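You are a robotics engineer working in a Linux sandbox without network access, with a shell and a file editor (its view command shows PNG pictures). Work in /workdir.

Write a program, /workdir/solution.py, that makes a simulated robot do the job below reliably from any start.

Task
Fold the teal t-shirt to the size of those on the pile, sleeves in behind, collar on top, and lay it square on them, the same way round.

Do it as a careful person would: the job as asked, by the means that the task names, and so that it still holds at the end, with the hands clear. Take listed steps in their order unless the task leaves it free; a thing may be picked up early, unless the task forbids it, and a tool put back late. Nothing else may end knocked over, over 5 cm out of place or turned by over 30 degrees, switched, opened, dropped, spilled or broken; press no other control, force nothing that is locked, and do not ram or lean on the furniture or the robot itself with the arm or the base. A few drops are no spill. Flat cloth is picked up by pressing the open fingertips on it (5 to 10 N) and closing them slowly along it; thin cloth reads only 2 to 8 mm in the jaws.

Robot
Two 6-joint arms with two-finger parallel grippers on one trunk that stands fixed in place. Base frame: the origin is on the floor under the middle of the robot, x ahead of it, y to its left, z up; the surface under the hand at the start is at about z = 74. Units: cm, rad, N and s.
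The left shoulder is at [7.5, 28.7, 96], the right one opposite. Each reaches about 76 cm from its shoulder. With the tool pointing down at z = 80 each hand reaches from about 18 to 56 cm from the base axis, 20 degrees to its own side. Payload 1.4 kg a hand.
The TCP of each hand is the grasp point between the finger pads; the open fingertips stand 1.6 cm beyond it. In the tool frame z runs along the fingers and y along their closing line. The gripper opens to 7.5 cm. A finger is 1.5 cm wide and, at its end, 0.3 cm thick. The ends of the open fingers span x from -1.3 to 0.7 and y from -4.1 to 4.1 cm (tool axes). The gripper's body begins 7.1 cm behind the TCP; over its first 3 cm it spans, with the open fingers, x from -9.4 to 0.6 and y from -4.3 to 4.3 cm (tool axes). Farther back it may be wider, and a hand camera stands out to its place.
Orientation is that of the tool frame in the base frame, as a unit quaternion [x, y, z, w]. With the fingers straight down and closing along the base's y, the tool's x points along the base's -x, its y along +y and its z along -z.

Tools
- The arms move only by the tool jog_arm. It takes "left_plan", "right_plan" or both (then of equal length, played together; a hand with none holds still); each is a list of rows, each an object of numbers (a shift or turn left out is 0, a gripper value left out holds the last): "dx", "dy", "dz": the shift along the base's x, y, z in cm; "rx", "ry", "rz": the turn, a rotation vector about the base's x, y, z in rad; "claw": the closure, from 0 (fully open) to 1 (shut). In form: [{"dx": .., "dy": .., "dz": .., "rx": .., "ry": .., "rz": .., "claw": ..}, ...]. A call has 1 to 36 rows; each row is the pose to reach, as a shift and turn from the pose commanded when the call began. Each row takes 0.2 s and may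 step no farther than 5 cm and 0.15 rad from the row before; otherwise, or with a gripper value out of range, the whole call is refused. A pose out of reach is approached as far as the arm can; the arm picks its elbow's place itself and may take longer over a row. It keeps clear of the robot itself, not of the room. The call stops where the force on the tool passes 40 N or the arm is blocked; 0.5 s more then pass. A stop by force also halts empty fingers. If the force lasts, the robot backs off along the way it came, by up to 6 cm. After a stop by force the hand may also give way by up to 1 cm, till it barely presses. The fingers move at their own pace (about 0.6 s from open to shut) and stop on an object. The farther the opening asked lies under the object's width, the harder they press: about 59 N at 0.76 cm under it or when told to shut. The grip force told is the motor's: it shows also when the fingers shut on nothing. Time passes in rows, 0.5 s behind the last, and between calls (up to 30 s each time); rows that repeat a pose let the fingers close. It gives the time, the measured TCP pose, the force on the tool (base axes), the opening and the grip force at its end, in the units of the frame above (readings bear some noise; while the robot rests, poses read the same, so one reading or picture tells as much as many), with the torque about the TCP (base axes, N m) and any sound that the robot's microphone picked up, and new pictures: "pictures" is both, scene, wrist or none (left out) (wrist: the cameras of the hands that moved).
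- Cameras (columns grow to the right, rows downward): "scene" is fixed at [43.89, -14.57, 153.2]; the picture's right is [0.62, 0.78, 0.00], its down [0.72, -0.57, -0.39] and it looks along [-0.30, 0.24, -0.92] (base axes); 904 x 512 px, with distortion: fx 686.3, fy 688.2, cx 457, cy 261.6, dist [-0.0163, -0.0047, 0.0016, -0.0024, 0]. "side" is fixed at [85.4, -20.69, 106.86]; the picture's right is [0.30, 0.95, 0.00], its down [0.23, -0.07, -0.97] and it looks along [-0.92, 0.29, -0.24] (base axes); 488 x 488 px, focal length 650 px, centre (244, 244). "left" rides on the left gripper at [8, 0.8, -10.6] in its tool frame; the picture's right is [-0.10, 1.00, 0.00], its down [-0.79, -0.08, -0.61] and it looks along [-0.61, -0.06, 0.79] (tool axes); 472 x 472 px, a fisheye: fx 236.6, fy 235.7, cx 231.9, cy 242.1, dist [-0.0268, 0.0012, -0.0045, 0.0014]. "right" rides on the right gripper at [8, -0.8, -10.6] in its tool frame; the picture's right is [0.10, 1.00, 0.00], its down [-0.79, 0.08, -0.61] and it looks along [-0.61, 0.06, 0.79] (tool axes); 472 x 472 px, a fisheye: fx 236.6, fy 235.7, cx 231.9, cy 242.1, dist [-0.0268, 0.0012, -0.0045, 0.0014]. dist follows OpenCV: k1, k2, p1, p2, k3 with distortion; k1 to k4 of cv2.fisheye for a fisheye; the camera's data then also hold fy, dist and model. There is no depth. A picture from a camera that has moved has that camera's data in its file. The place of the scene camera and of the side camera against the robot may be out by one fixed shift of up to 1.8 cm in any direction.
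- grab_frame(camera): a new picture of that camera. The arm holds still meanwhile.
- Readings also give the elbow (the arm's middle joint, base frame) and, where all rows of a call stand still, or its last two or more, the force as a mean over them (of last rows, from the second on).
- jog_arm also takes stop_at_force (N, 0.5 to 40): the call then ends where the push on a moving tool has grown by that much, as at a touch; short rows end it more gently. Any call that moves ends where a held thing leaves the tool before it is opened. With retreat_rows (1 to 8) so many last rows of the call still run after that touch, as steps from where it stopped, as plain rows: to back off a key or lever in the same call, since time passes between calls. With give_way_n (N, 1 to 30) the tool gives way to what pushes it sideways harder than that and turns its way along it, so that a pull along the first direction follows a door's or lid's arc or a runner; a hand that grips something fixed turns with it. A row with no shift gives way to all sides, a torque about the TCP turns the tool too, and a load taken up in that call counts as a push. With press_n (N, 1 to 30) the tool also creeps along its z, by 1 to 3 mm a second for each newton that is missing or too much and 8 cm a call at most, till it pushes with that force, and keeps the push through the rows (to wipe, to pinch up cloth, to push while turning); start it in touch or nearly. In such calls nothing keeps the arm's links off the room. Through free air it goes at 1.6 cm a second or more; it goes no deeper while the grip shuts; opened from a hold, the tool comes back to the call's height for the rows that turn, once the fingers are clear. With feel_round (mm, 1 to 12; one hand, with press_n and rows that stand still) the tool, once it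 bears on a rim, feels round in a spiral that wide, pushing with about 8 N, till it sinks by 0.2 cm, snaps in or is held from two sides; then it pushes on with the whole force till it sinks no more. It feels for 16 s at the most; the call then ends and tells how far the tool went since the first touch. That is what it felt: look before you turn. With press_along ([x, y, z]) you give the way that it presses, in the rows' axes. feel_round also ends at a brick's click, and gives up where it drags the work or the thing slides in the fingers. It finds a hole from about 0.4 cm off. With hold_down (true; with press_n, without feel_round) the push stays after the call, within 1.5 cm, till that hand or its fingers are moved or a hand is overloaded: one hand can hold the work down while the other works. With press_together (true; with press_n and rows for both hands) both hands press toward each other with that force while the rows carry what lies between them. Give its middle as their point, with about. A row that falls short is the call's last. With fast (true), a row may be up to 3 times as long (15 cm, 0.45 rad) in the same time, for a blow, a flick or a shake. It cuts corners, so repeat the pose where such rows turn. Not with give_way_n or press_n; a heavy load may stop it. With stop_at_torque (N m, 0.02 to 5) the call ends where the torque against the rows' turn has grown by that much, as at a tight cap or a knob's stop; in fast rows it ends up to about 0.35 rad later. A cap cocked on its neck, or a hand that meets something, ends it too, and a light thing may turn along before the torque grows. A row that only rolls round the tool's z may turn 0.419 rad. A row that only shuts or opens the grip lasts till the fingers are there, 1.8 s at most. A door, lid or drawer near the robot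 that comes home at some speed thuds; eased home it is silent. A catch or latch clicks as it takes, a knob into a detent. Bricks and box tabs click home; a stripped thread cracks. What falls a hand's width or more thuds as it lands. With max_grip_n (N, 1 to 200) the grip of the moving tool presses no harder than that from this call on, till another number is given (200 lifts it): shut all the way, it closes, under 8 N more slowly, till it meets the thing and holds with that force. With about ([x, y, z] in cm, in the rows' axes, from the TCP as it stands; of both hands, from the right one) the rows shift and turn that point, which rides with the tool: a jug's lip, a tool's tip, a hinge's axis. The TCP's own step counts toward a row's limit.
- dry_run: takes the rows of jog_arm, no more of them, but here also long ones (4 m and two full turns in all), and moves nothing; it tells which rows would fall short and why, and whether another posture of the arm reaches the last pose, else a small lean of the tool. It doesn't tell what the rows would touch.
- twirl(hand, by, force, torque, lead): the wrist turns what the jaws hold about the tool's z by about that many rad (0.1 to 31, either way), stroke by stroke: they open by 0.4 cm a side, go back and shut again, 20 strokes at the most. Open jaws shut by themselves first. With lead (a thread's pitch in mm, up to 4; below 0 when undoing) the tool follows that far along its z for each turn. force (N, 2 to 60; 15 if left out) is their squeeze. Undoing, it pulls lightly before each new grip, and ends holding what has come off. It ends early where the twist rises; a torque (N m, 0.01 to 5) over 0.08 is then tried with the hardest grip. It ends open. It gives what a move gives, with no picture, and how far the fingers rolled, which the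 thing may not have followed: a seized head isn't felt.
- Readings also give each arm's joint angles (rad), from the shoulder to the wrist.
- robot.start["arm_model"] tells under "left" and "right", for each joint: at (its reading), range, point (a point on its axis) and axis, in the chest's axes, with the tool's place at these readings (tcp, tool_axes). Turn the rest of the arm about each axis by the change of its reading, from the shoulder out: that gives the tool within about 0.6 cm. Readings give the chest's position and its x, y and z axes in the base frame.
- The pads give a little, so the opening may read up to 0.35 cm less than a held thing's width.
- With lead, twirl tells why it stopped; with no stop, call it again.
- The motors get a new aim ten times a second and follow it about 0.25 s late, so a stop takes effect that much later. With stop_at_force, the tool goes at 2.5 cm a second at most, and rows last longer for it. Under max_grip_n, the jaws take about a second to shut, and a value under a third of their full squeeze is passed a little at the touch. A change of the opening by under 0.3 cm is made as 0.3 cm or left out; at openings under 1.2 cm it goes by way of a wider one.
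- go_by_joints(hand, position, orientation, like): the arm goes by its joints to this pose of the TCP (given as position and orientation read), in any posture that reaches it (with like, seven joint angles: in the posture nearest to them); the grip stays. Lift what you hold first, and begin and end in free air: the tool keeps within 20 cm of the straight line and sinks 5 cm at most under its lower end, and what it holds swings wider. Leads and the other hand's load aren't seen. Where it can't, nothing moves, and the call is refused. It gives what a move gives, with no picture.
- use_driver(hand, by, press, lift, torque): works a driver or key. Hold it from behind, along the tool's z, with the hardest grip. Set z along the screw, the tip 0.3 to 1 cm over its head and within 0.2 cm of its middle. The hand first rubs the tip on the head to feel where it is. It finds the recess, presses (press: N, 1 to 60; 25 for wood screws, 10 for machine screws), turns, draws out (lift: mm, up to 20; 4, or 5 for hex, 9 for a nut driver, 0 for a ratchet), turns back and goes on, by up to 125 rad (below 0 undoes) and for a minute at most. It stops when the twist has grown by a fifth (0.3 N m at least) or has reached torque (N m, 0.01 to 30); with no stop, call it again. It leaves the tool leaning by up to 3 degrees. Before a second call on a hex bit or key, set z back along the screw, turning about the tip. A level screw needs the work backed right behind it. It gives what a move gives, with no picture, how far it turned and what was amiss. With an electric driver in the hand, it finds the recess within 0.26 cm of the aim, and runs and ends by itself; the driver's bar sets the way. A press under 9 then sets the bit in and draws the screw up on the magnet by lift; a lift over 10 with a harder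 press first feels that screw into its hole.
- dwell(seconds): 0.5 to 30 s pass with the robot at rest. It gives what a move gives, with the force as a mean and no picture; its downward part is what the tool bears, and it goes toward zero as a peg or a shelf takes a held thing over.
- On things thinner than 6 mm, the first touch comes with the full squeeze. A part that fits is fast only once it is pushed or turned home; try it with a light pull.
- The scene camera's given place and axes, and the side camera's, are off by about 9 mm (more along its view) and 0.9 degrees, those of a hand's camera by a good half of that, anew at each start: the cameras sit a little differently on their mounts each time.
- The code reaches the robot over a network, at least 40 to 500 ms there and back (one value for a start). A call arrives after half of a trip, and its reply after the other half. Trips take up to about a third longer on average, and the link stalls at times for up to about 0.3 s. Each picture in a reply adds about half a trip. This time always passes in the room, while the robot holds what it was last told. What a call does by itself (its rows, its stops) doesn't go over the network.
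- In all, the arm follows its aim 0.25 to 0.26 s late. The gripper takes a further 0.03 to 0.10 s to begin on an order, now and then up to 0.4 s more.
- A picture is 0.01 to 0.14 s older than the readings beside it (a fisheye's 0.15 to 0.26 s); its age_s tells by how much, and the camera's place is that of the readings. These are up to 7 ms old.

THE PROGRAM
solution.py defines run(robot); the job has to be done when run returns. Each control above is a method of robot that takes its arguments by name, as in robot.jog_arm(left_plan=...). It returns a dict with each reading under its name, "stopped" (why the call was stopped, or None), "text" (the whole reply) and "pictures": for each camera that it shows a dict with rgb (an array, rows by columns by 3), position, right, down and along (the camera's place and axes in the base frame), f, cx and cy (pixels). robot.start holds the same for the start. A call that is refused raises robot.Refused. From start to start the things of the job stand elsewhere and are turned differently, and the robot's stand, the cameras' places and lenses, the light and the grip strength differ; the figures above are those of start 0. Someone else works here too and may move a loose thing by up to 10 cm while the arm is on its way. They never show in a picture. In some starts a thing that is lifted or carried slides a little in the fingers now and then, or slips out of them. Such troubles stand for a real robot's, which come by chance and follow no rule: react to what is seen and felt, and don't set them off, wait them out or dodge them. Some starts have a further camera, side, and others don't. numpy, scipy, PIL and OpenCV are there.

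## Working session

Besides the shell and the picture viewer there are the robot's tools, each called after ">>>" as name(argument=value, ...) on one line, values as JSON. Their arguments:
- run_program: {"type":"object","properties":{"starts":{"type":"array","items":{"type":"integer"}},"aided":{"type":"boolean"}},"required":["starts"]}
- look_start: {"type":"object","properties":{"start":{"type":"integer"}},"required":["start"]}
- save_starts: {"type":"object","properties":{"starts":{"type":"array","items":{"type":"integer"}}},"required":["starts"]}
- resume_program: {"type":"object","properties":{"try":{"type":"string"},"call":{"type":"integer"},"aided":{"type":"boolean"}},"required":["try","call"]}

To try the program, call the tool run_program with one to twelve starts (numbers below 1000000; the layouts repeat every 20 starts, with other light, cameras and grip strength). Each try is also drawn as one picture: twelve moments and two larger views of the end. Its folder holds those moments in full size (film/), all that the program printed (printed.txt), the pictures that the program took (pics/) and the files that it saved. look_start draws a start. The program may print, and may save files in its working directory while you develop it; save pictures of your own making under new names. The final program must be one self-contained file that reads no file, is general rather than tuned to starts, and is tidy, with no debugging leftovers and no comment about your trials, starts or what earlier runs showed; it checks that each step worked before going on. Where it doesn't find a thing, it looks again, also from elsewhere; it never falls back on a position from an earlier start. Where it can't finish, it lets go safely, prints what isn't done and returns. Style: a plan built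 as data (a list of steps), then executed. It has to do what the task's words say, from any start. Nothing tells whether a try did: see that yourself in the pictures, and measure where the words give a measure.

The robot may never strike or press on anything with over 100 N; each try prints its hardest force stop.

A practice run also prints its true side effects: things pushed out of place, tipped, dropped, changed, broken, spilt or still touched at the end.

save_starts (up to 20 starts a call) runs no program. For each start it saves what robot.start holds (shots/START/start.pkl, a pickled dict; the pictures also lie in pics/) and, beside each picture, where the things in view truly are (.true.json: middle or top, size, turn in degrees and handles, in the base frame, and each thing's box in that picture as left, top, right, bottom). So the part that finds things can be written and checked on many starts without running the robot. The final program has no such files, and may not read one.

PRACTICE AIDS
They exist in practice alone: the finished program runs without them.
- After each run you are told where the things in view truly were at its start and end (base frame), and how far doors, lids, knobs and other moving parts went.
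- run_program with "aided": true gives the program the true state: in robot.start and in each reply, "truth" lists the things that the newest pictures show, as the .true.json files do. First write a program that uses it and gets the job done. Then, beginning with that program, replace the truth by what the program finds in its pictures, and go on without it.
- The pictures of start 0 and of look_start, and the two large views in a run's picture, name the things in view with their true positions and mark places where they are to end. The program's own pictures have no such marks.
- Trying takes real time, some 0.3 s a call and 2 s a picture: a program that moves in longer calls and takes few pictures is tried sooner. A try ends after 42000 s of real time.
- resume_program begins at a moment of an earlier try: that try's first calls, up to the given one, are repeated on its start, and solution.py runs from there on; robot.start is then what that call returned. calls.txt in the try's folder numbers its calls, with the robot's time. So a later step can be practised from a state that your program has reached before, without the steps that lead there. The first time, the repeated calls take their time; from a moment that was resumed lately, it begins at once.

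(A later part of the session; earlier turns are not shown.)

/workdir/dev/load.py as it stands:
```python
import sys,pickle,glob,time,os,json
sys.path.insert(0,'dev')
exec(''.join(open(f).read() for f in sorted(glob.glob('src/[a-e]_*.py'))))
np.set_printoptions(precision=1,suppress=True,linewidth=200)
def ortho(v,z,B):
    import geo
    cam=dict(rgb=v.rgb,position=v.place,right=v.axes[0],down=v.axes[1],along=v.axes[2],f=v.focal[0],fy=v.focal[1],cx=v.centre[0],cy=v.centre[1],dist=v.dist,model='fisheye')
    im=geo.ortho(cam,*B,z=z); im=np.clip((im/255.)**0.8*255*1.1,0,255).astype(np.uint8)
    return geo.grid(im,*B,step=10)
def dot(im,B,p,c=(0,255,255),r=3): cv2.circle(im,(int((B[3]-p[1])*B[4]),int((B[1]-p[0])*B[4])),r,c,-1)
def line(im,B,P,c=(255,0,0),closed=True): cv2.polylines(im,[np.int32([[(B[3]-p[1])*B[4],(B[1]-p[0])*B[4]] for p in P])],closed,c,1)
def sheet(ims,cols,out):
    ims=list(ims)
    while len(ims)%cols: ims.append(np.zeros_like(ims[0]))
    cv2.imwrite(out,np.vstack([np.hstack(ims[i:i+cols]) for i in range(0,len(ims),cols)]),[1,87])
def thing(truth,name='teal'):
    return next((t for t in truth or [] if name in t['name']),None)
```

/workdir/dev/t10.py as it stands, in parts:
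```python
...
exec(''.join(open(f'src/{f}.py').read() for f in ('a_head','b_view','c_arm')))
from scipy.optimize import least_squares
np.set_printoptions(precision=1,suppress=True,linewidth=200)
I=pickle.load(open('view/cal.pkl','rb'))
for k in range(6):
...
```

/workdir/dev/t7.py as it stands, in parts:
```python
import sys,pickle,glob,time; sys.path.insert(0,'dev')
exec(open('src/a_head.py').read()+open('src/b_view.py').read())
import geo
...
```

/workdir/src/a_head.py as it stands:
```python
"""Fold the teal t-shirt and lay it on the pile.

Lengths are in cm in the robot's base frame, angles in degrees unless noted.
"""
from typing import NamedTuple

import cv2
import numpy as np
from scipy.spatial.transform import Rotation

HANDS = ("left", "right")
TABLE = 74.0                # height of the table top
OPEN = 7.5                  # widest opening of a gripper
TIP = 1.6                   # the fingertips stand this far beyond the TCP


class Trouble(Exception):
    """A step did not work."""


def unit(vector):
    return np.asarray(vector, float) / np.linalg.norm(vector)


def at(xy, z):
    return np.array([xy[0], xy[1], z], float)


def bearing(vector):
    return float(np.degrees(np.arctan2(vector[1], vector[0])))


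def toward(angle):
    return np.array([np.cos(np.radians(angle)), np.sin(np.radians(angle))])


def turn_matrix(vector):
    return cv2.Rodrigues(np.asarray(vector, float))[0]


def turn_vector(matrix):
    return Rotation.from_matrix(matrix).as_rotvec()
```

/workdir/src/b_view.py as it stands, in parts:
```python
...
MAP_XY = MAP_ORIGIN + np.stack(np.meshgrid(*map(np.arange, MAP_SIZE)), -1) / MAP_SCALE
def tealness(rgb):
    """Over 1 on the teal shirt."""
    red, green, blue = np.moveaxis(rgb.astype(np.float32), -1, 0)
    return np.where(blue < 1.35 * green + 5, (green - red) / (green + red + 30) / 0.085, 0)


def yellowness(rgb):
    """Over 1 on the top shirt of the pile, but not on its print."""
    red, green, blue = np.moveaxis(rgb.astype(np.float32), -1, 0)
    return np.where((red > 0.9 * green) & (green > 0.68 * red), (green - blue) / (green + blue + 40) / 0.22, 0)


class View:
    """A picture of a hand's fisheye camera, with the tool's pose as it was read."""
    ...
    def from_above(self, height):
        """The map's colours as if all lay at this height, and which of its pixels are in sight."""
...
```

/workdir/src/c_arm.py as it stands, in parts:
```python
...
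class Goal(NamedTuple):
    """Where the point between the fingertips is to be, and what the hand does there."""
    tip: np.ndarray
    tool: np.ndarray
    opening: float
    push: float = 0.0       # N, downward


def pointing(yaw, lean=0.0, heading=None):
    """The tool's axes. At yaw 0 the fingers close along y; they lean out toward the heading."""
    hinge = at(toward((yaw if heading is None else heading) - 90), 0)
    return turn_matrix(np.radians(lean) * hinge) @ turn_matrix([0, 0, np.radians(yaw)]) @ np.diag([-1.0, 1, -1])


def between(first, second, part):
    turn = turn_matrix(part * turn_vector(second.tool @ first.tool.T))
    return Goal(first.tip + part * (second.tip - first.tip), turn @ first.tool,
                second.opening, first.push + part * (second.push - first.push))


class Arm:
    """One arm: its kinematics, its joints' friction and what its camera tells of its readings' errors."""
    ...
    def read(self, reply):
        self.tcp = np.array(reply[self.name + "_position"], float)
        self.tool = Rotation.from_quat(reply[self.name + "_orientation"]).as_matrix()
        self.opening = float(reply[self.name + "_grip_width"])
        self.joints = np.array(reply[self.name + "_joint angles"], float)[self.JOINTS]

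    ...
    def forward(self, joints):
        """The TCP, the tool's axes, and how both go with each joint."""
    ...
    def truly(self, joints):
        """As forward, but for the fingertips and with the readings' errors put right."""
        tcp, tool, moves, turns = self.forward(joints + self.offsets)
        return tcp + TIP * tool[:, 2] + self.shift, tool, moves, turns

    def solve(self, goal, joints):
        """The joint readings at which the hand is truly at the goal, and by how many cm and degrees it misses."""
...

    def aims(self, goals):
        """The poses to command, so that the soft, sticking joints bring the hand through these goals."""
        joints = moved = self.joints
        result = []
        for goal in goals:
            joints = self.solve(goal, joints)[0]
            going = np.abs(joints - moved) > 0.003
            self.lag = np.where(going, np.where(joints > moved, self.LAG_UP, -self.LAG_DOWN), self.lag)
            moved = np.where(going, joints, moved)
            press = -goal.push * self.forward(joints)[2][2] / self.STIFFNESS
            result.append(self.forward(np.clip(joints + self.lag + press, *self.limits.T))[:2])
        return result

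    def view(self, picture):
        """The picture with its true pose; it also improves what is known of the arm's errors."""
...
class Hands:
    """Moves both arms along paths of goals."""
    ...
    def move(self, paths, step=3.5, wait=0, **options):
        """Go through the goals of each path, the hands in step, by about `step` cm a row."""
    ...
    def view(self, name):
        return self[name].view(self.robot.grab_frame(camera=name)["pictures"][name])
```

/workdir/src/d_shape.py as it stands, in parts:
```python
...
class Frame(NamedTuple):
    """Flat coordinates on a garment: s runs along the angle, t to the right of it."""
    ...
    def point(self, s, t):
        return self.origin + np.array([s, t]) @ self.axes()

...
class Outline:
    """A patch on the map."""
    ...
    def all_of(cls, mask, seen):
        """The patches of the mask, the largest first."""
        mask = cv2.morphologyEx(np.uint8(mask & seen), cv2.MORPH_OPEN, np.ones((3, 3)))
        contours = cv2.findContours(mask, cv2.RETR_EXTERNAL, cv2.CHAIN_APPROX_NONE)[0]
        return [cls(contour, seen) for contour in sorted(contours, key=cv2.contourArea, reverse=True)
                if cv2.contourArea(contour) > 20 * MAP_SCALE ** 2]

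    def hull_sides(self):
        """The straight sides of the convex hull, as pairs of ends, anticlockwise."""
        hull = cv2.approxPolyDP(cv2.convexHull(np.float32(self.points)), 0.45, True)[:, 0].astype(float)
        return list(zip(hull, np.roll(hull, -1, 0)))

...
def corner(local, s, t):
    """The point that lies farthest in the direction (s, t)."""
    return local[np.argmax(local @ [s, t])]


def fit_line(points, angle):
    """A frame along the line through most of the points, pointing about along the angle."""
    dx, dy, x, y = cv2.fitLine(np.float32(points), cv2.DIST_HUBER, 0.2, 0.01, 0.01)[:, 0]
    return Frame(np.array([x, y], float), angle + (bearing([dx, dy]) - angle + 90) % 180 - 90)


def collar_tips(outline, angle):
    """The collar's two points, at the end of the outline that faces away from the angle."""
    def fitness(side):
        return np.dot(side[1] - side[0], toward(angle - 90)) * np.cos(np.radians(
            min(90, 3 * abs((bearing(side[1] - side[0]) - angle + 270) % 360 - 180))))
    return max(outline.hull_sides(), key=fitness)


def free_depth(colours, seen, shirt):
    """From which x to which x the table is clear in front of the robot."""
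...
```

```bash
cd /workdir; sed -i 's/green > 0.68 \* red/green > 0.64 * red/' src/b_view.py
python - <<'E'
s=open('src/a_head.py').read()
s=s.replace("from scipy.spatial.transform import Rotation","from scipy.optimize import least_squares\nfrom scipy.spatial import cKDTree\nfrom scipy.spatial.transform import Rotation")
open('src/a_head.py','w').write(s)
s=open('src/c_arm.py').read()
s=s.replace('''    push: float = 0.0       # N, downward
''','''    push: float = 0.0       # N, downward

    def moved(self, shift, **changes):
        return self._replace(tip=self.tip + shift, **changes)
''')
s=s.replace('''    def aims(self, goals):''','''    def upright(self, tip, yaw, opening, lean=0):
        """A goal with level fingertips, turned and leaning no more than it takes to reach the place."""
        out = bearing(tip - self.points[0])
        way = np.sign((out - yaw + 180) % 360 - 180)
        for more, turn in sorted(((more, turn) for more in range(0, 41 - lean, 4) for turn in range(0, 41, 10)),
                                 key=lambda pair: pair[0] + 0.8 * pair[1]):
            goal = Goal(tip, pointing(yaw + way * turn, lean + more), opening)
            _, miss, twist = self.solve(goal.moved(at(toward(out), 2)), self.ahead)
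            if miss < 0.2 and twist < 1.5:
                return goal
        raise Trouble(f"the {self.name} hand cannot reach {np.round(tip)}")

    def aims(self, goals):''')
open('src/c_arm.py','w').write(s)
E
cat >> src/d_shape.py <<'E'

def find_shirt(colours, seen):
    patches = Outline.all_of(tealness(colours) > 1, seen)
    return patches[0] if patches and patches[0].area > 150 else None


def find_pile(colours, seen):
    """The yellow patch that is a rectangle and bears a print."""
    for patch in Outline.all_of(yellowness(colours) > 1, seen):
        if 250 < patch.area < 500 and patch.area > 0.85 * np.prod(cv2.minAreaRect(np.float32(patch.points))[1]):
            if print_on(patch, colours) is not None:
                return patch
    return None


def print_on(patch, colours):
    """The middle of the orange print on a yellow patch, or None."""
    redness = (colours[..., 0] + 1.0) / (colours[..., 1] + 1.0)
    spots = Outline.all_of(patch.mask & (redness > 1.13 * np.median(redness[patch.mask])), patch.mask)
    return spots[0].centre if spots else None


def slip_of(view, outline, spot, height):
    """By how much a hand above the spot is truly off from where it is taken to be, against the outline.

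    Also gives the share of the edges near the spot that do not agree with the outline.
    """
    colours, seen = view.from_above(height)
    edge = np.concatenate([patch.edge for patch in Outline.all_of(tealness(colours) > 1, seen)] + [np.zeros((0, 2))])
    edge = edge[np.linalg.norm(edge - spot, axis=1) < 16][::2]
    if len(edge) < 15:
        return np.zeros(3), 1.0
    known, rays = cKDTree(outline.points), (edge - view.place[:2]) / (view.place[2] - height)
    weights = np.exp(-(np.linalg.norm(edge - spot, axis=1) / 12) ** 2)

    def gaps(slip):
        return known.query(edge + slip[:2] + rays * slip[2])[0]

    trials = [np.array([x, y, 0.0]) for x in range(-5, 6) for y in range(-5, 6)]
    guess = min(trials, key=lambda slip: np.minimum(gaps(slip), 1.5) @ weights + 0.2 * np.linalg.norm(slip))
    slip = least_squares(lambda slip: np.r_[weights * gaps(slip), slip * [0.15, 0.15, 0.5]], guess + 0.05,
                         loss="soft_l1", f_scale=0.25, diff_step=None, x_scale=1.0).x
    return slip, float((gaps(slip) > 1.0) @ weights / weights.sum())

E
cat > src/e_job.py <<'E'
# ------------------------------------------------------------------ the job

UP = np.array([0, 0, 1.0])
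PILE_TOP = TABLE + 4.2
PRESS = 7.0                 # N on the fingertips while they pinch
LEFT_PARKED = Goal(np.array([33.0, 36, 93]), pointing(-30, 5), OPEN)
SHIRT_VIEWS = [Goal(np.array([30.0, -3, 101]), pointing(5, 22), OPEN),
               Goal(np.array([36.0, -7, 99]), pointing(22, 22), OPEN),
               Goal(np.array([36.0, -14, 99]), pointing(0, 22), OPEN)]
PILE_VIEWS = [Goal(np.array([34.0, -37, 99]), pointing(0, 15), OPEN),
              Goal(np.array([38.0, -30, 100]), pointing(-10, 22), OPEN),
              Goal(np.array([30.0, -44, 100]), pointing(0, 14), OPEN),
              Goal(np.array([30.0, -22, 100]), pointing(0, 14), OPEN)]


class Moved(Trouble):
    """The thing is no longer where it was seen."""


def arch(start, end, rise, count=8):
    """Goals from one place over to the other, as high as the cloth in the hand allows."""
    return [between(start, end, part).moved(UP * rise * (1 - abs(2 * part - 1) ** V["arch"]))
            for part in np.arange(1, count + 1) / count]


class Job:
    def __init__(self, robot):
        self.hands = Hands(robot)
        for name in HANDS:
            if name in robot.start["pictures"]:
                self.hands[name].view(robot.start["pictures"][name])
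        self.shirt = self.pile = self.size = self.room = self.seen = None

    # -------------------------------------------------------------- looking

    def survey(self, find, height, stations):
        """Look from one station after another till the whole thing is in sight."""
        colours, seen = np.zeros(MAP_XY.shape[:2] + (3,), np.uint8), np.zeros(MAP_XY.shape[:2], bool)
        for station in stations:
            self.hands.move({"left": [LEFT_PARKED], "right": [station]}, step=4.5, wait=1)
            new, sight = self.hands.view("right").from_above(height)
            colours, seen = np.where(seen[..., None], colours, new), seen | sight
            found = find(colours, seen)
            if found and found.hidden < 0.01:
                break
        if not found or found.hidden > 0.1:
            raise Trouble("it is not in sight")
        self.seen = colours, seen
        return found

    def look_at_shirt(self, height):
        self.shirt = self.survey(find_shirt, height, SHIRT_VIEWS)

    def look_at_pile(self):
        """The pile's frame runs from the middle of its fold toward the collar."""
        outline = self.survey(find_pile, PILE_TOP - 1.2, PILE_VIEWS)
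        frame, *size = outline.box(bearing(outline.centre - print_on(outline, self.seen[0])))
        self.size = np.array(size) + [1.2, 0.8]
        self.pile = Frame(frame.point(-size[0] / 2, 0), frame.angle)
        note("pile", pile=self.pile, size=self.size)

    # -------------------------------------------------------------- handling cloth

    def pinch(self, grips, height):
        """Pinch the cloth at these goals, after a look from close by. Gives how far each hand was off."""
        self.hands.move({name: [goal.moved(6 * UP)] for name, goal in grips.items()}, step=4.5, wait=1)
        slips = {}
        for name, goal in grips.items():
            slips[name], doubt = slip_of(self.hands.view(name), self.shirt, goal.tip[:2], height)
            note("slip", name=name, slip=slips[name], doubt=doubt, goal=goal)
            if doubt > 0.4:
                raise Moved("the shirt has moved")
        grips = {name: goal.moved(-slips[name] * [1, 1, 0]) for name, goal in grips.items()}
        self.hands.move({name: [goal.moved(2.5 * UP), goal.moved(-0.2 * UP, push=PRESS)]
                         for name, goal in grips.items()}, step=2.0)
        for _ in range(4):
            sunk = {name: self.hands[name].goal.tip[2] - self.hands[name].truly(self.hands[name].joints)[0][2]
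                    for name in grips}
            note("sunk", sunk=sunk)
            if max(sunk.values()) < 0.2:
                break
            self.hands.move({name: [self.hands[name].goal.moved(-UP * (depth + 0.2) * (depth >= 0.2))]
                             for name, depth in sunk.items()})
        if V["close"] == 0:
            self.hands.move({name: [self.hands[name].goal._replace(opening=0.0)] for name in grips}, wait=1)
        elif V["close"] == 1:
            self.hands.move({name: [self.hands[name].goal._replace(opening=0.0)] for name in grips}, wait=2, max_grip_n=55)
        widths = {name: self.hands[name].opening for name in grips}
        note("held", widths=widths)
        if min(widths.values()) < 0.07:
            raise Trouble("the fingers shut on nothing")
        return {name: self.hands[name].goal._replace(push=0.0) for name in grips}

    def let_go(self, ways):
        """Open the fingers and brush the held end over, each hand along its way."""
        paths = {}
        for name, way in ways.items():
            goal, way = self.hands[name].goal, at(way, 0)
            paths[name] = [goal.moved(0.5 * way, opening=V["open"]), goal.moved(1.2 * way, opening=V["open"]),
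                           goal.moved(2.0 * way + 0.2 * UP, opening=V["open"]),
                           goal.moved(V["brush"] * way + 0.8 * UP, opening=V["open"]),
                           goal.moved(2.5 * way + 9 * UP, opening=V["open"])]
        self.hands.move(paths, step=3.0)

    # -------------------------------------------------------------- the steps

    def find_things(self):
        self.look_at_pile()
        self.look_at_shirt(TABLE + 1)
        self.room = free_depth(*self.seen, self.shirt)
        self.hands.view("left")

    def lay_out(self):
        """Lift the shirt by its near shoulder and hem corner; lay it flat, with the near side folded in."""
        first, second = max(self.shirt.hull_sides(), key=lambda side: np.linalg.norm(side[1] - side[0]))
        on_fold = np.abs(Frame(first, bearing(second - first)).local(self.shirt.points)[:, 1]) < 0.8
        fold = fit_line(self.shirt.points[on_fold], 90)
        local = fold.local(self.shirt.points)
        hem = fold.point(*corner(local[local[:, 0] > local[:, 0].max() - 8], 1, 1) - [2.3, 0.6])
        shoulder = fold.point(local[:, 0].min() + 1.3, 2.3)
        held = self.pinch({"left": self.hands["left"].upright(at(hem, TABLE + 0.2), fold.angle - 185, 4.5),
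                           "right": self.hands["right"].upright(at(shoulder, TABLE + 0.2), fold.angle + 2, 5.0)},
                          TABLE + 1)

        near = float(np.clip(min(26.5, self.room[1] - 35.5), max(23.0, self.room[0] + 2.5), 32))
        pile_side = max(self.pile.point(s, -self.size[1] / 2)[1] for s in (0, self.size[0]))
        right = float(np.clip(pile_side + 7.5, V["y"], -11))
        note("place", near=near, right=right, room=self.room)

        def path(name, y, yaw, points):
            return [held[name].moved(7 * UP)] + [Goal(np.array([near + x, y, TABLE + z]), pointing(yaw, lean, 0), 0.0)
                                                 for x, z, lean in points]
        a, h, land = V["hem"]
        left = path("left", right + 39.5, -90, [(20, 24, 25), (28, 39.5, 50), (28, 39.5, 50), (26, 31, 40), (8, 16.5, 10),
                                                (a, h, 0), ((a + land) / 2 + 0.5, h - 1.5, 0), (land, 1.8, 0)])
        right = path("right", right, 90, [(20, 23, 25), (28, 38.5, 50), (28, 38.5, 50), (26, 28, 40), (8, 11.5, 10),
                                          (2, 3, 0), (1.3, 2, 0), (1, 1.6, 0)])
        self.hands.move({"left": left[:4], "right": right[:4]}, step=4.5)
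        self.hands.move({"left": left[4:], "right": right[4:]})
        self.let_go({"left": toward(0), "right": toward(180)})
        self.look_at_shirt(TABLE + 0.5)

    def body_frame(self):
        """A frame from the middle of the collar toward the hem, and the outline in it."""
        local = Frame(self.shirt.centre, 90).local(self.shirt.points)
        s, t = corner(local[local[:, 0] > local[:, 0].max() - 12], 1, 1)
        side = (local[:, 0] > s - 19) & (local[:, 0] < s - 2) & (local[:, 1] > t - 5)
        angle = fit_line(self.shirt.points[side], 90).angle
        frame = Frame(np.mean(collar_tips(self.shirt, angle), 0), angle)
        return frame, frame.local(self.shirt.points)

    def fold_far_side(self):
        """Fold the far side and its sleeve in."""
        frame, local = self.body_frame()
        hem = corner(local[local[:, 0] > local[:, 0].max() - 12], 1, 1)
        cuff = corner(local[local[:, 0] < 24], -0.2, 1)
        note("flat", frame=frame, hem=hem, cuff=cuff)
        spots = {"left": hem - [2.0, 0.6], "right": cuff + V["cuff"]}
        held = self.pinch({
            "left": self.hands["left"].upright(at(frame.point(*spots["left"]), TABLE + 0.2), frame.angle - 180, 4.5),
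            "right": self.hands["right"].upright(at(frame.point(*spots["right"]), TABLE + 0.2), frame.angle - 18, 4.5)},
            TABLE + 0.5)
        paths = {}
        for name, yaw, edge in (("left", frame.angle - 180, 9.0), ("right", frame.angle, 9.4)):
            s, t = spots[name]
            span = t - V["grab"] - edge
            end = Goal(at(frame.point(s, edge - span + V["loss"]), TABLE + 2.2), pointing(yaw, V["farlean"], frame.angle - 90), 0.0)
            paths[name] = arch(held[name], end, 0.8 * span)
        self.hands.move(paths, step=3.0)
        self.let_go({name: toward(frame.angle + 90) for name in HANDS})
        self.look_at_shirt(TABLE + 0.8)

    def fold_in_half(self):
        box, length, width = self.shirt.box(90)
        frame = Frame(box.point(-length / 2, 0), box.angle)
        local = frame.local(self.shirt.points)
        collar = local[:, 0].min()
        hem = np.median(local[(local[:, 0] > length - 4) & (np.abs(local[:, 1]) < width / 2 - 2), 0])
        note("strip", frame=frame, length=length, width=width, collar=collar, hem=hem)
        hands, turn = V["half"], frame.angle - 90
        if V["over"] == "hem":
            s, lands, way = hem - V["inset"], collar + 4.5 + V["inset"] + 0.8, frame.angle + 180
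        else:
            s, lands, way = collar + 2.4 + V["inset"], hem + 1.0, frame.angle
        grips, ends = {}, {}
        for name, (side, yaw, lean, ending) in hands.items():
            t = side * (width / 2 - V["side"])
            grips[name] = self.hands[name].upright(at(frame.point(s, t), TABLE + 0.4), yaw + turn, 4.5, lean)
            ends[name] = Goal(at(frame.point(lands, t), TABLE + 3.5), pointing(ending[0] + turn, ending[1], ending[2] + turn), 0.0)
        held = self.pinch(grips, TABLE + 0.8)
        paths = {name: arch(held[name], ends[name], V["rise"] * abs(s - lands) / 2, 10) for name in HANDS}
        self.hands.move({name: path[:5] for name, path in paths.items()})
        self.hands.move({name: path[5:] for name, path in paths.items()})
        self.let_go({name: toward(way) for name in HANDS})
        self.look_at_shirt(TABLE + 1.8)

    def lay_on_pile(self):
        self.look_at_pile()
        way = -90 if V["over"] == "hem" else 90
        box, length, width = self.shirt.box(way)
        note("packet", box=box, length=length, width=width)
        held = self.pinch({"right": self.hands["right"].upright(
            at(box.point(-length / 2 + V["deep"], 0), TABLE + 0.6), box.angle - way, V["wide"])}, TABLE + 1.8)["right"]
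        yaw = box.angle - way

        def over(frame, s, z, yaw, lean):
            place = frame.point(s, 0)
            return Goal(at(place, z), pointing(yaw, lean, bearing(place - self.hands["right"].points[0][:2])), 0.0)
        peel = [over(box, -length / 2 + 4, TABLE + 8, yaw, 5), over(box, 0, TABLE + 17, yaw, 15),
                over(box, length / 2 - 3, TABLE + 27, yaw, 25), over(box, length / 2 - 3, TABLE + 31, yaw, 30)]
        self.hands.move({"right": peel}, step=3.0, wait=1)
        yaw, far = self.pile.angle - 90, self.size[0]
        out = V["beyond"]
        self.hands.move({"right": [over(self.pile, far + out, PILE_TOP + length + 3.5, yaw, 35)]}, step=3.0, wait=2)
        self.hands.move({"right": [over(self.pile, far + out - 1, PILE_TOP + length - 2, yaw, 30),
                                   over(self.pile, far / 2 + out - 2, PILE_TOP + length / 2, yaw, 15)]}, step=2.5)
        self.hands.move({"right": [over(self.pile, 5, PILE_TOP + 4.5, yaw, 5),
                                   over(self.pile, V["stop"], PILE_TOP + 2.0, yaw, 0)]}, step=2.5)
        self.let_go({"right": toward(self.pile.angle + 180)})
        self.shirt = self.survey(find_shirt, PILE_TOP + 1.2, PILE_VIEWS)


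PLAN = [Job.find_things, Job.lay_out, Job.fold_far_side, Job.fold_in_half, Job.lay_on_pile]


def run(robot):
    job = Job(robot)
    for step in PLAN:
        step(job)
E
cat > dev/harness.py <<'E'

# ---- development harness
import os, pickle, time, traceback, sys
LOG = []
def _short(v):
    if isinstance(v, np.ndarray): return np.round(v, 2).tolist()
    if isinstance(v, (float, np.floating)): return round(float(v), 2)
    if isinstance(v, Goal): return _short(v.tip)
    if isinstance(v, dict): return {k: _short(x) for k, x in v.items()}
    if isinstance(v, (tuple, list)): return [_short(x) for x in v]
    return v
def _plain(v):
    if isinstance(v, dict): return {k: _plain(x) for k, x in v.items()}
    if isinstance(v, (tuple, list)): return [_plain(x) for x in v]
    return v
def _stack():
    f, names = sys._getframe(), []
    while f:
        if f.f_code.co_filename == _stack.__code__.co_filename and f.f_code.co_name[0] not in '_<' and f.f_code.co_name not in ('run', 'note', 'call'): names.append(f.f_code.co_name)
        f = f.f_back
    return '/'.join(names[::-1])
def note(tag, **data):
    LOG.append(dict(kind='note', tag=tag, where=_stack(), **_plain(data)))
    open('log.txt', 'a').write(f"  # {tag} {_short(data)}\n")
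class Recorder:
    def __init__(s, robot): s.r, s.start, s.Refused, s.t0, s.n, s.truth = robot, robot.start, robot.Refused, time.time(), 0, None
    def __getattr__(s, name):
        def call(**kw):
            where = _stack()
            if name == 'jog_arm' and any(w in where for w in V.get('film', ())) and 'survey' not in where and 'pinch' not in where: kw = dict(kw, pictures='scene')
            rep = getattr(s.r, name)(**kw); s.n += 1; s.truth = rep.get('truth', s.truth)
            LOG.append(dict(kind=name, n=s.n, where=where, args=kw, reply=rep))
            o = f"{s.n} {name} {where} t={rep.get('time_s')} real={time.time()-s.t0:.0f} stop={rep.get('stopped')}"
            if name == 'jog_arm':
                for h in HANDS:
                    if h + '_plan' in kw: o += f" | {h[0]} n={len(kw[h+'_plan'])} p={rep[h+'_position']} F={rep[h+'_wrist_force']} w={rep[h+'_grip_width']} g={rep[h+'_grasp_force']}"
            open('log.txt', 'a').write(o + '\n')
            return rep
        return call
_move, _view, _run = Hands.move, Arm.view, run
def _move2(self, paths, *a, **k):
    _move(self, paths, *a, **k)
    note('miss', **{h: self[h].truly(self[h].joints)[0] - self[h].goal.tip for h in paths})
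def _view2(self, picture):
    v = _view(self, picture)
    LOG.append(dict(kind='view', where=_stack(), name=self.name, errors=self.errors.copy(), data={k: x for k, x in v.__dict__.items() if k not in ('edges', 'lengths')}))
    return v
Hands.move, Arm.view = _move2, _view2
def run(robot):
    number = int(os.getcwd().split('start')[-1].split('_')[0])
    V.update(VARIANTS[(number // 20) % len(VARIANTS)])
    note('variant', **V)
    try:
        _run(Recorder(robot))
    except Exception:
        print(traceback.format_exc()[-400:]); open('log.txt', 'a').write(traceback.format_exc())
    finally:
        pickle.dump(LOG, open('log.pkl', 'wb'))
E
cat > dev/variants.py <<'E'
BB1 = {"left": (1, -30, 20, (-30, 25, -45)), "right": (-1, 50, 24, (50, 30, 70))}
BB2 = {"left": (1, -80, 20, (-80, 25, -60)), "right": (-1, 75, 24, (80, 25, 80))}
BB3 = {"left": (1, -25, 20, (-15, 25, -45)), "right": (-1, 40, 24, (10, 30, 80))}
BA1 = {"left": (-1, -60, 24, (-60, 25, -70)), "right": (1, 55, 32, (30, 25, 55))}
AB1 = {"left": (1, -55, 24, (-30, 25, -45)), "right": (-1, 60, 24, (60, 30, 70))}
AA1 = {"left": (-1, -60, 24, (-60, 30, -70)), "right": (1, 30, 20, (40, 42, 60))}
V = dict(arch=1.5, close=0, open=3.5, brush=3.5, y=-17.5, hem=(-1, 7.5, 6.5), cuff=(1.0, -1.0), grab=1.5, loss=1.3, farlean=0,
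         half=BB1, over="hem", inset=1.5, side=1.2, rise=0.75, deep=1.0, wide=6.0, beyond=3, stop=1.5, film=('lay_on_pile', 'fold_in_half'))
VARIANTS = [dict(), dict(close=1, half=BB2), dict(half=BB3, farlean=25), dict(close=1, half=BA1, y=-20, hem=(1, 9, 7)),
            dict(half=AB1, over="collar", hem=(-2, 6, 6)), dict(close=1, half=AA1, over="collar", y=-20, farlean=25),
            dict(deep=2.0, wide=7.5, brush=2.5), dict(close=1, half=BB2, deep=0.3, wide=5, cuff=(2.5, -1.8)),
            dict(half=BB3, rise=0.55, hem=(1, 9, 7)), dict(close=1, rise=0.9, farlean=25, beyond=0),
            dict(half=BB2, deep=3.0, wide=5, brush=5), dict(close=1, half=BB3, open=5, beyond=6)]
E
cat > dev/build.sh <<'E'
cd /workdir; cat src/[a-e]_*.py dev/variants.py dev/harness.py > solution.py; python -c "import solution"
E
sh dev/build.sh
cat > dev/fake.py <<'E'
# a kinematic stand-in for the robot: replays one overview picture rendered from a flat texture
import sys,pickle,os; sys.path.insert(0,'/workdir'); import numpy as np, cv2
import solution as S
from scipy.spatial.transform import Rotation
k=int(sys.argv[1]); start=pickle.load(open(f'/workdir/shots/{k}/start.pkl','rb'))
arms={h:S.Arm(h,start) for h in S.HANDS}
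def show(tag,h,g):
    q,m,t=arms[h].solve(g,arms[h].ahead); print(tag,h,np.round(g.tip,1),'q',np.round(q,2),'miss',round(m,2),round(t,1))
show('park','left',S.LEFT_PARKED)
for g in S.SHIRT_VIEWS+S.PILE_VIEWS: show('view','right',g)
def yl(g): 
    return round(S.bearing(-g.tool[:2,0])),round(np.degrees(np.arccos(-g.tool[2,2])))
import time
for h,p,yaw,l in [('left',(51,14),-100,0),('left',(38,18),-100,0),('right',(43,-21),85,0),('right',(24,-16),92,0),('left',(52,22),-90,0),('left',(58,22),-90,0),('right',(61,-9),72,0),('right',(64,-5),72,0),('right',(28,22),50,24),('right',(28,28),50,24),('right',(44,20),55,32),('right',(36,5),0,0),('right',(36,11),0,0),('left',(44,-14),-55,24)]:
    t=time.time()
    try: g=arms[h].upright(S.at(p,74.2),yaw,4.5,l); print(h,p,yaw,'->',yl(g),round(time.time()-t,2))
    except S.Trouble as e: print(e)
for p,yaw,lean in [((62,-40,105),-120,35),((50,-50,105),-70,35),((30,-40,80),-122,0),((22,-28,80),-90,0),((36,-14,105),0,30),((58,-45,99),-110,30)]:
    show('carry','right',S.Goal(np.array(p,float),S.pointing(yaw,lean,S.bearing(np.array(p[:2])-[6,-30])),0))
for h,y,yaw in (('left',22,-90),('right',-17.5,90)):
    for x,z,lean in [(20,24,25),(28,39.5,50),(26,31,40),(8,16.5,10),(-1,7,0)]: show('lay',h,S.Goal(np.array([26.5+x,y,74+z]),S.pointing(yaw,lean,0),0))
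E
python dev/fake.py 4
```

```text
park left [33. 36. 93.] q [-0.16  0.09  1.86  1.13  1.52 -0.68] miss 0.0 0.0
view right [ 30.  -3. 101.] q [0.9  0.21 1.41 1.25 1.85 0.77] miss 0.0 0.0
view right [36. -7. 99.] q [0.68 0.21 1.5  1.06 1.68 0.27] miss 0.0 0.0
view right [ 36. -14.  99.] q [0.53 0.08 1.65 1.08 1.76 0.5 ] miss 0.0 0.0
view right [ 34. -37.  99.] q [-0.25 -0.02  1.73  1.18  1.51 -0.24] miss 0.0 0.0
view right [ 38. -30. 100.] q [ 0.02 -0.02  1.71  1.07  1.64  0.18] miss 0.0 0.0
view right [ 30. -44. 100.] q [-0.53 -0.03  1.7   1.26  1.45 -0.52] miss 0.0 0.0
view right [ 30. -22. 100.] q [ 0.32 -0.13  1.79  1.25  1.65  0.31] miss 0.0 0.0
left (51, 14) -100 -> (-100, 0) 0.0
left (38, 18) -100 -> (-100, 0) 0.0
right (43, -21) 85 -> (85, 0) 0.0
right (24, -16) 92 -> (92, 0) 0.0
left (52, 22) -90 -> (-90, 0) 0.0
left (58, 22) -90 -> (-90, 8) 0.01
right (61, -9) 72 -> (72, 32) 0.05
right (64, -5) 72 -> (62, 40) 0.09
right (28, 22) 50 -> (50, 24) 0.0
right (28, 28) 50 -> (50, 32) 0.01
right (44, 20) 55 -> (55, 32) 0.0
right (36, 5) 0 -> (0, 0) 0.0
right (36, 11) 0 -> (0, 4) 0.0
left (44, -14) -55 -> (-55, 24) 0.0
carry right [ 62. -40. 105.] q [-0.27  0.61  0.9   1.02  1.52  1.84] miss 0.0 0.0
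carry right [ 50. -50. 105.] q [-0.5   0.4   1.12  1.02  1.53  0.73] miss 0.0 0.0
carry right [ 30. -40.  80.] q [-0.56  0.17  2.35  0.62  1.57  1.56] miss 0.0 0.0
carry right [ 22. -28.  80.] q [-0.15 -0.19  2.71  0.63  1.57  1.42] miss 0.0 0.0
carry right [ 36. -14. 105.] q [ 0.42 -0.06  1.6   1.08  1.53  0.43] miss 0.0 0.0
carry right [ 58. -45.  99.] q [-0.38  0.57  1.13  0.92  1.52  1.55] miss 0.0 0.0
lay left [46.5 22.  98. ] q [ 0.36  0.19  1.65  0.89  1.72 -1.24] miss 0.0 0.0
lay left [ 54.5  22.  113.5] q [ 0.34  0.2   1.27  0.82  1.83 -1.34] miss 0.0 0.0
lay left [ 52.5  22.  105. ] q [ 0.34  0.2   1.5   0.78  1.79 -1.3 ] miss 0.01 0.0
lay left [34.5 22.  90.5] q [ 0.46  0.03  2.05  0.91  1.65 -1.12] miss 0.0 0.0
lay left [25.5 22.  81. ] q [ 0.57  0.05  2.43  0.66  1.57 -1.  ] miss 0.0 0.0
lay right [ 46.5 -17.5  98. ] q [ 0.48  0.26  1.55  0.93  1.77 -1.13] miss 0.0 0.0
lay right [ 54.5 -17.5 113.5] q [ 0.46  0.29  1.16  0.87  1.91 -1.27] miss 0.0 0.0
lay right [ 52.5 -17.5 105. ] q [ 0.45  0.28  1.4   0.82  1.86 -1.21] miss 0.0 0.0
lay right [ 34.5 -17.5  90.5] q [ 0.59  0.11  1.96  0.93  1.67 -0.99] miss 0.0 0.0
lay right [ 25.5 -17.5  81. ] q [ 0.71  0.15  2.32  0.67  1.57 -0.86] miss 0.0 0.0
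```

```bash
cd /workdir; cat > dev/fake.py <<'E'
# kinematic stand-in: canned flat shapes, no physics; only to catch coding errors
import sys,pickle,os,copy; sys.path.insert(0,'/workdir'); import numpy as np, cv2
import solution as S
from scipy.spatial.transform import Rotation
num=int(sys.argv[1]); start=pickle.load(open(f'/workdir/shots/4/start.pkl','rb'))
d=f'/tmp/fake_start{num}'; os.makedirs(d,exist_ok=True); os.chdir(d); open('log.txt','w')
def poly(P): return np.int32([[(x+20)*4,(y+100)*4] for x,y in P])
F=S.Frame(np.array([36.,-18]),90); PF=S.Frame(np.array([27.,-40]),10)
def fr(P,F=F): return [F.point(*p) for p in P]
STATES=[[(33.5,19),(42,18),(47,16.5),(44.5,5),(49,2),(51,7),(56.5,7),(52,-5),(44,-15),(36,-22),(32,-22),(30.5,-19)],
 fr([(-1.5,-5.2),(0,0),(-1.5,5.2),(2.1,13.4),(8,26),(15.5,21.5),(16,16.7),(41.1,16.5),(41.1,-9),(0.7,-9.3)]),
 fr([(-1.5,-5.2),(0,0),(-1.5,5.2),(0.7,9.4),(41.1,9),(41.1,-9),(0.7,-9.3)]),
 fr([(-1.5,-5.2),(0,0),(-1.5,5.2),(0.7,9.4),(21.5,9),(21.5,-9),(0.7,-9.3)]),
 fr([(0,-9),(0,9),(21,9),(23,5),(22,0),(23,-5),(21,-9)],PF)]
class Fake:
    class Refused(Exception): pass
    def __init__(s):
        s.start=copy.deepcopy(start); s.arms={h:S.Arm(h,start) for h in S.HANDS}; s.t=0; s.state=0
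        s.cmd={h:(a.tcp,a.tool) for h,a in s.arms.items()}
        s.cam={h:start['pictures'][h] for h in S.HANDS}
        s.rel={h:((np.array(c['position'])-s.cmd[h][0])@s.cmd[h][1],np.array([c[n] for n in('right','down','along')])@s.cmd[h][1]) for h,c in s.cam.items()}
        s.start['pictures']={h:s.pic(h) for h in S.HANDS}
    def pic(s,h):
        a=s.arms[h]; c=dict(s.cam[h]); c['position']=a.tcp+a.tool@s.rel[h][0]; c['right'],c['down'],c['along']=s.rel[h][1]@a.tool.T
        m=np.zeros((800,600,3),np.uint8); m[:]=(120,70,30); m[160:640,160:480]=(200,180,150)
        cv2.fillPoly(m,[poly(fr([(0,-9),(0,9),(21.5,9),(21.5,-9)],PF))],(230,175,30)); cv2.circle(m,tuple(map(int,poly([PF.point(8,0)])[0])),15,(240,130,70),-1)
        cv2.fillPoly(m,[poly(STATES[min(s.state,4)])],(40,140,125))
        v=S.View.__new__(S.View); v.focal=np.array([c['f'],c['fy']]); v.centre=np.array([c['cx'],c['cy']]); v.dist=np.array(c['dist']); v.axes=np.array([c['right'],c['down'],c['along']])
        r=v.rays(np.stack(np.meshgrid(np.arange(472.),np.arange(472.)),-1)); k=(75-c['position'][2])/np.minimum(r[...,2],-1e-3)
        c['rgb']=cv2.remap(m,np.float32((c['position'][0]+k*r[...,0]+20)*4),np.float32((c['position'][1]+k*r[...,1]+100)*4),1); return c
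    def reply(s):
        r=dict(time_s=round(s.t,1),stopped=None,text='',pictures={})
        for h,a in s.arms.items():
            r.update({h+'_position':a.tcp.round(2).tolist(),h+'_orientation':Rotation.from_matrix(a.tool).as_quat(),h+'_grip_width':a.opening,h+'_joint angles':np.insert(a.joints,2,0),h+'_wrist_force':[0,0,0],h+'_grasp_force':0})
        return r
    def grab_frame(s,camera): s.t+=0.3; r=s.reply(); r['pictures']={camera:s.pic(camera)} if camera in S.HANDS else {}; return r
    def dry_run(s,**kw): return dict(text='')
    def jog_arm(s,**kw):
        opened=False
        for h,a in s.arms.items():
            if h+'_plan' not in kw: continue
            assert 1<=len(kw[h+'_plan'])<=36
            p0,R0=s.cmd[h]; lp,lR=p0,R0
            for row in kw[h+'_plan']:
                p=p0+[row['dx'],row['dy'],row['dz']]; R=S.turn_matrix([row['rx'],row['ry'],row['rz']])@R0
                assert np.linalg.norm(p-lp)<=5 and np.linalg.norm(S.turn_vector(R@lR.T))<=0.15; lp,lR=p,R
                q,miss,_=a.solve(S.Goal(p+S.TIP*R[:,2],R,0),a.joints)
                if miss>1.5: print('unreachable',h,p,miss)
                e=q-a.joints; a.joints=np.where(e>a.LAG_UP,q-a.LAG_UP,np.where(e<-a.LAG_DOWN,q+a.LAG_DOWN,a.joints))
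                tip,tool=a.truly(a.joints)[:2]
                if tip[2]<74.2: a.joints=a.solve(S.Goal(S.at(tip,74.2),tool,0),a.joints)[0]
                w=max(0.3,7.5*(1-row['claw'])); opened|=a.opening<0.5 and w>0.5; a.opening=w
            s.cmd[h]=(p,R); a.tcp,a.tool=a.forward(a.joints)[:2]; n=len(kw[h+'_plan'])
        s.state+=opened; s.t+=0.2*n+0.8
        return s.reply()
S.run(Fake()); print(open('log.txt').read()[-int(sys.argv[2]):])
E
time python dev/fake.py 0 14000 | cut -c1-220
```

```text
n.py", line 646, in lay_out
    held = self.pinch({"left": self.hands["left"].upright(at(hem, TABLE + 0.2), fold.angle - 185, 4.5),
                       "right": self.hands["right"].upright(at(shoulder, TABLE + 0.2), fold.angle + 2, 5.0)},
                      TABLE + 1)
  File "/workdir/solution.py", line 597, in pinch
    raise Moved("the shirt has moved")
solution.Moved: the shirt has moved

  # variant {'arch': 1.5, 'close': 0, 'open': 3.5, 'brush': 3.5, 'y': -17.5, 'hem': [-1, 7.5, 6.5], 'cuff': [1.0, -1.0], 'grab': 1.5, 'loss': 1.3, 'farlean': 0, 'half': {'left': [1, -30, 20, [-30, 25, -45]], 'right': [-1
1 jog_arm find_things/look_at_pile/survey/move/jog t=2.4 real=0 stop=None | l n=8 p=[32.93, 36.16, 94.64] F=[0, 0, 0] w=7.5 g=0 | r n=8 p=[33.58, -37.02, 100.57] F=[0, 0, 0] w=7.5 g=0
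  # miss {'left': [0.0, 0.0, 0.0], 'right': [0.0, 0.0, 0.0]}
2 grab_frame find_things/look_at_pile/survey/view t=2.7 real=0 stop=None
  # pile {'pile': [[27.79, -39.94], 10.17], 'size': [22.31, 18.66]}
3 jog_arm find_things/look_at_shirt/survey/move/jog t=5.3 real=0 stop=None | l n=9 p=[32.93, 36.16, 94.64] F=[0, 0, 0] w=7.5 g=0 | r n=9 p=[29.36, -2.98, 102.51] F=[0, 0, 0] w=7.5 g=0
  # miss {'left': [0.0, 0.0, 0.0], 'right': [-0.0, -0.0, -0.0]}
4 grab_frame find_things/look_at_shirt/survey/view t=5.6 real=0 stop=None
5 grab_frame find_things/view t=5.9 real=0 stop=None
6 jog_arm lay_out/pinch/move/jog t=9.7 real=0 stop=None | l n=15 p=[48.18, 15.16, 81.82] F=[0, 0, 0] w=4.5 g=0 | r n=15 p=[34.04, -21.2, 81.81] F=[0, 0, 0] w=5.0 g=0
  # miss {'left': [-0.0, 0.0, 0.0], 'right': [0.0, -0.0, -0.0]}
7 grab_frame lay_out/pinch/view t=10.0 real=0 stop=None
  # slip {'name': 'left', 'slip': [2.48, 2.46, -0.05], 'doubt': 0.0, 'goal': [48.22, 15.26, 74.2]}
8 grab_frame lay_out/pinch/view t=10.3 real=0 stop=None
  # slip {'name': 'right', 'slip': [0.0, 0.0, 0.0], 'doubt': 1.0, 'goal': [34.03, -21.24, 74.2]}
Traceback (most recent call last):
  File "/workdir/solution.py", line 821, in run
    _run(Recorder(robot))
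    ~~~~^^^^^^^^^^^^^^^^^
  File "/workdir/solution.py", line 754, in run
    step(job)
    ~~~~^^^^^
  File "/workdir/solution.py", line 646, in lay_out
    held = self.pinch({"left": self.hands["left"].upright(at(hem, TABLE + 0.2), fold.angle - 185, 4.5),
  File "/workdir/solution.py", line 597, in pinch
    raise Moved("the shirt has moved")
solution.Moved: the shirt has moved

real	0m0.983s
user	0m1.091s
sys	0m0.089s
```

```bash
cd /workdir; cat >> dev/load.py <<'E'
import solution as _S
def load(d):
    return pickle.load(open(d+'/log.pkl','rb'))
def mkview(e):
    v=View.__new__(View); v.__dict__.update(e['data']); return v
E
cat > dev/u3.py <<'E'
exec(open('dev/load.py').read())
ims=[];B=(10,66,-36,36,6)
for e in load('/tmp/fake_start0'):
    if e['kind']=='view':
        v=mkview(e); im=ortho(v,75,B); col,seen=v.from_above(75); print(e['where'],e['errors'],(v.place-v.tcp)@v.tool)
        for O in Outline.all_of(tealness(col)>1,seen):
            for p in O.edge: dot(im,B,p,(0,0,255),1)
        ims.append(im)
sheet(ims[3:],4,'view/a.jpg')
E
python dev/u3.py
```

```text
 [-0.  0.  0.  0. -0. -0.] [  6.6   0.6 -11.5]
 [-0.  0. -0.  0. -0.  0.] [  6.6  -0.7 -11.5]
find_things/look_at_pile/survey/view [-0.  0.  0.  0.  0.  0.] [  6.6  -0.7 -11.5]
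find_things/look_at_shirt/survey/view [ 0.  0. -0.  0. -0.  0.] [  6.6  -0.7 -11.5]
find_things/view [-0.  0.  0.  0. -0. -0.] [  6.6   0.6 -11.5]
lay_out/pinch/view [-0.  0.  0.  0. -0. -0.] [  6.5   0.6 -11.2]
lay_out/pinch/view [ 0.  0.  0.  0. -0.  0.] [  6.6  -0.7 -11.5]
```

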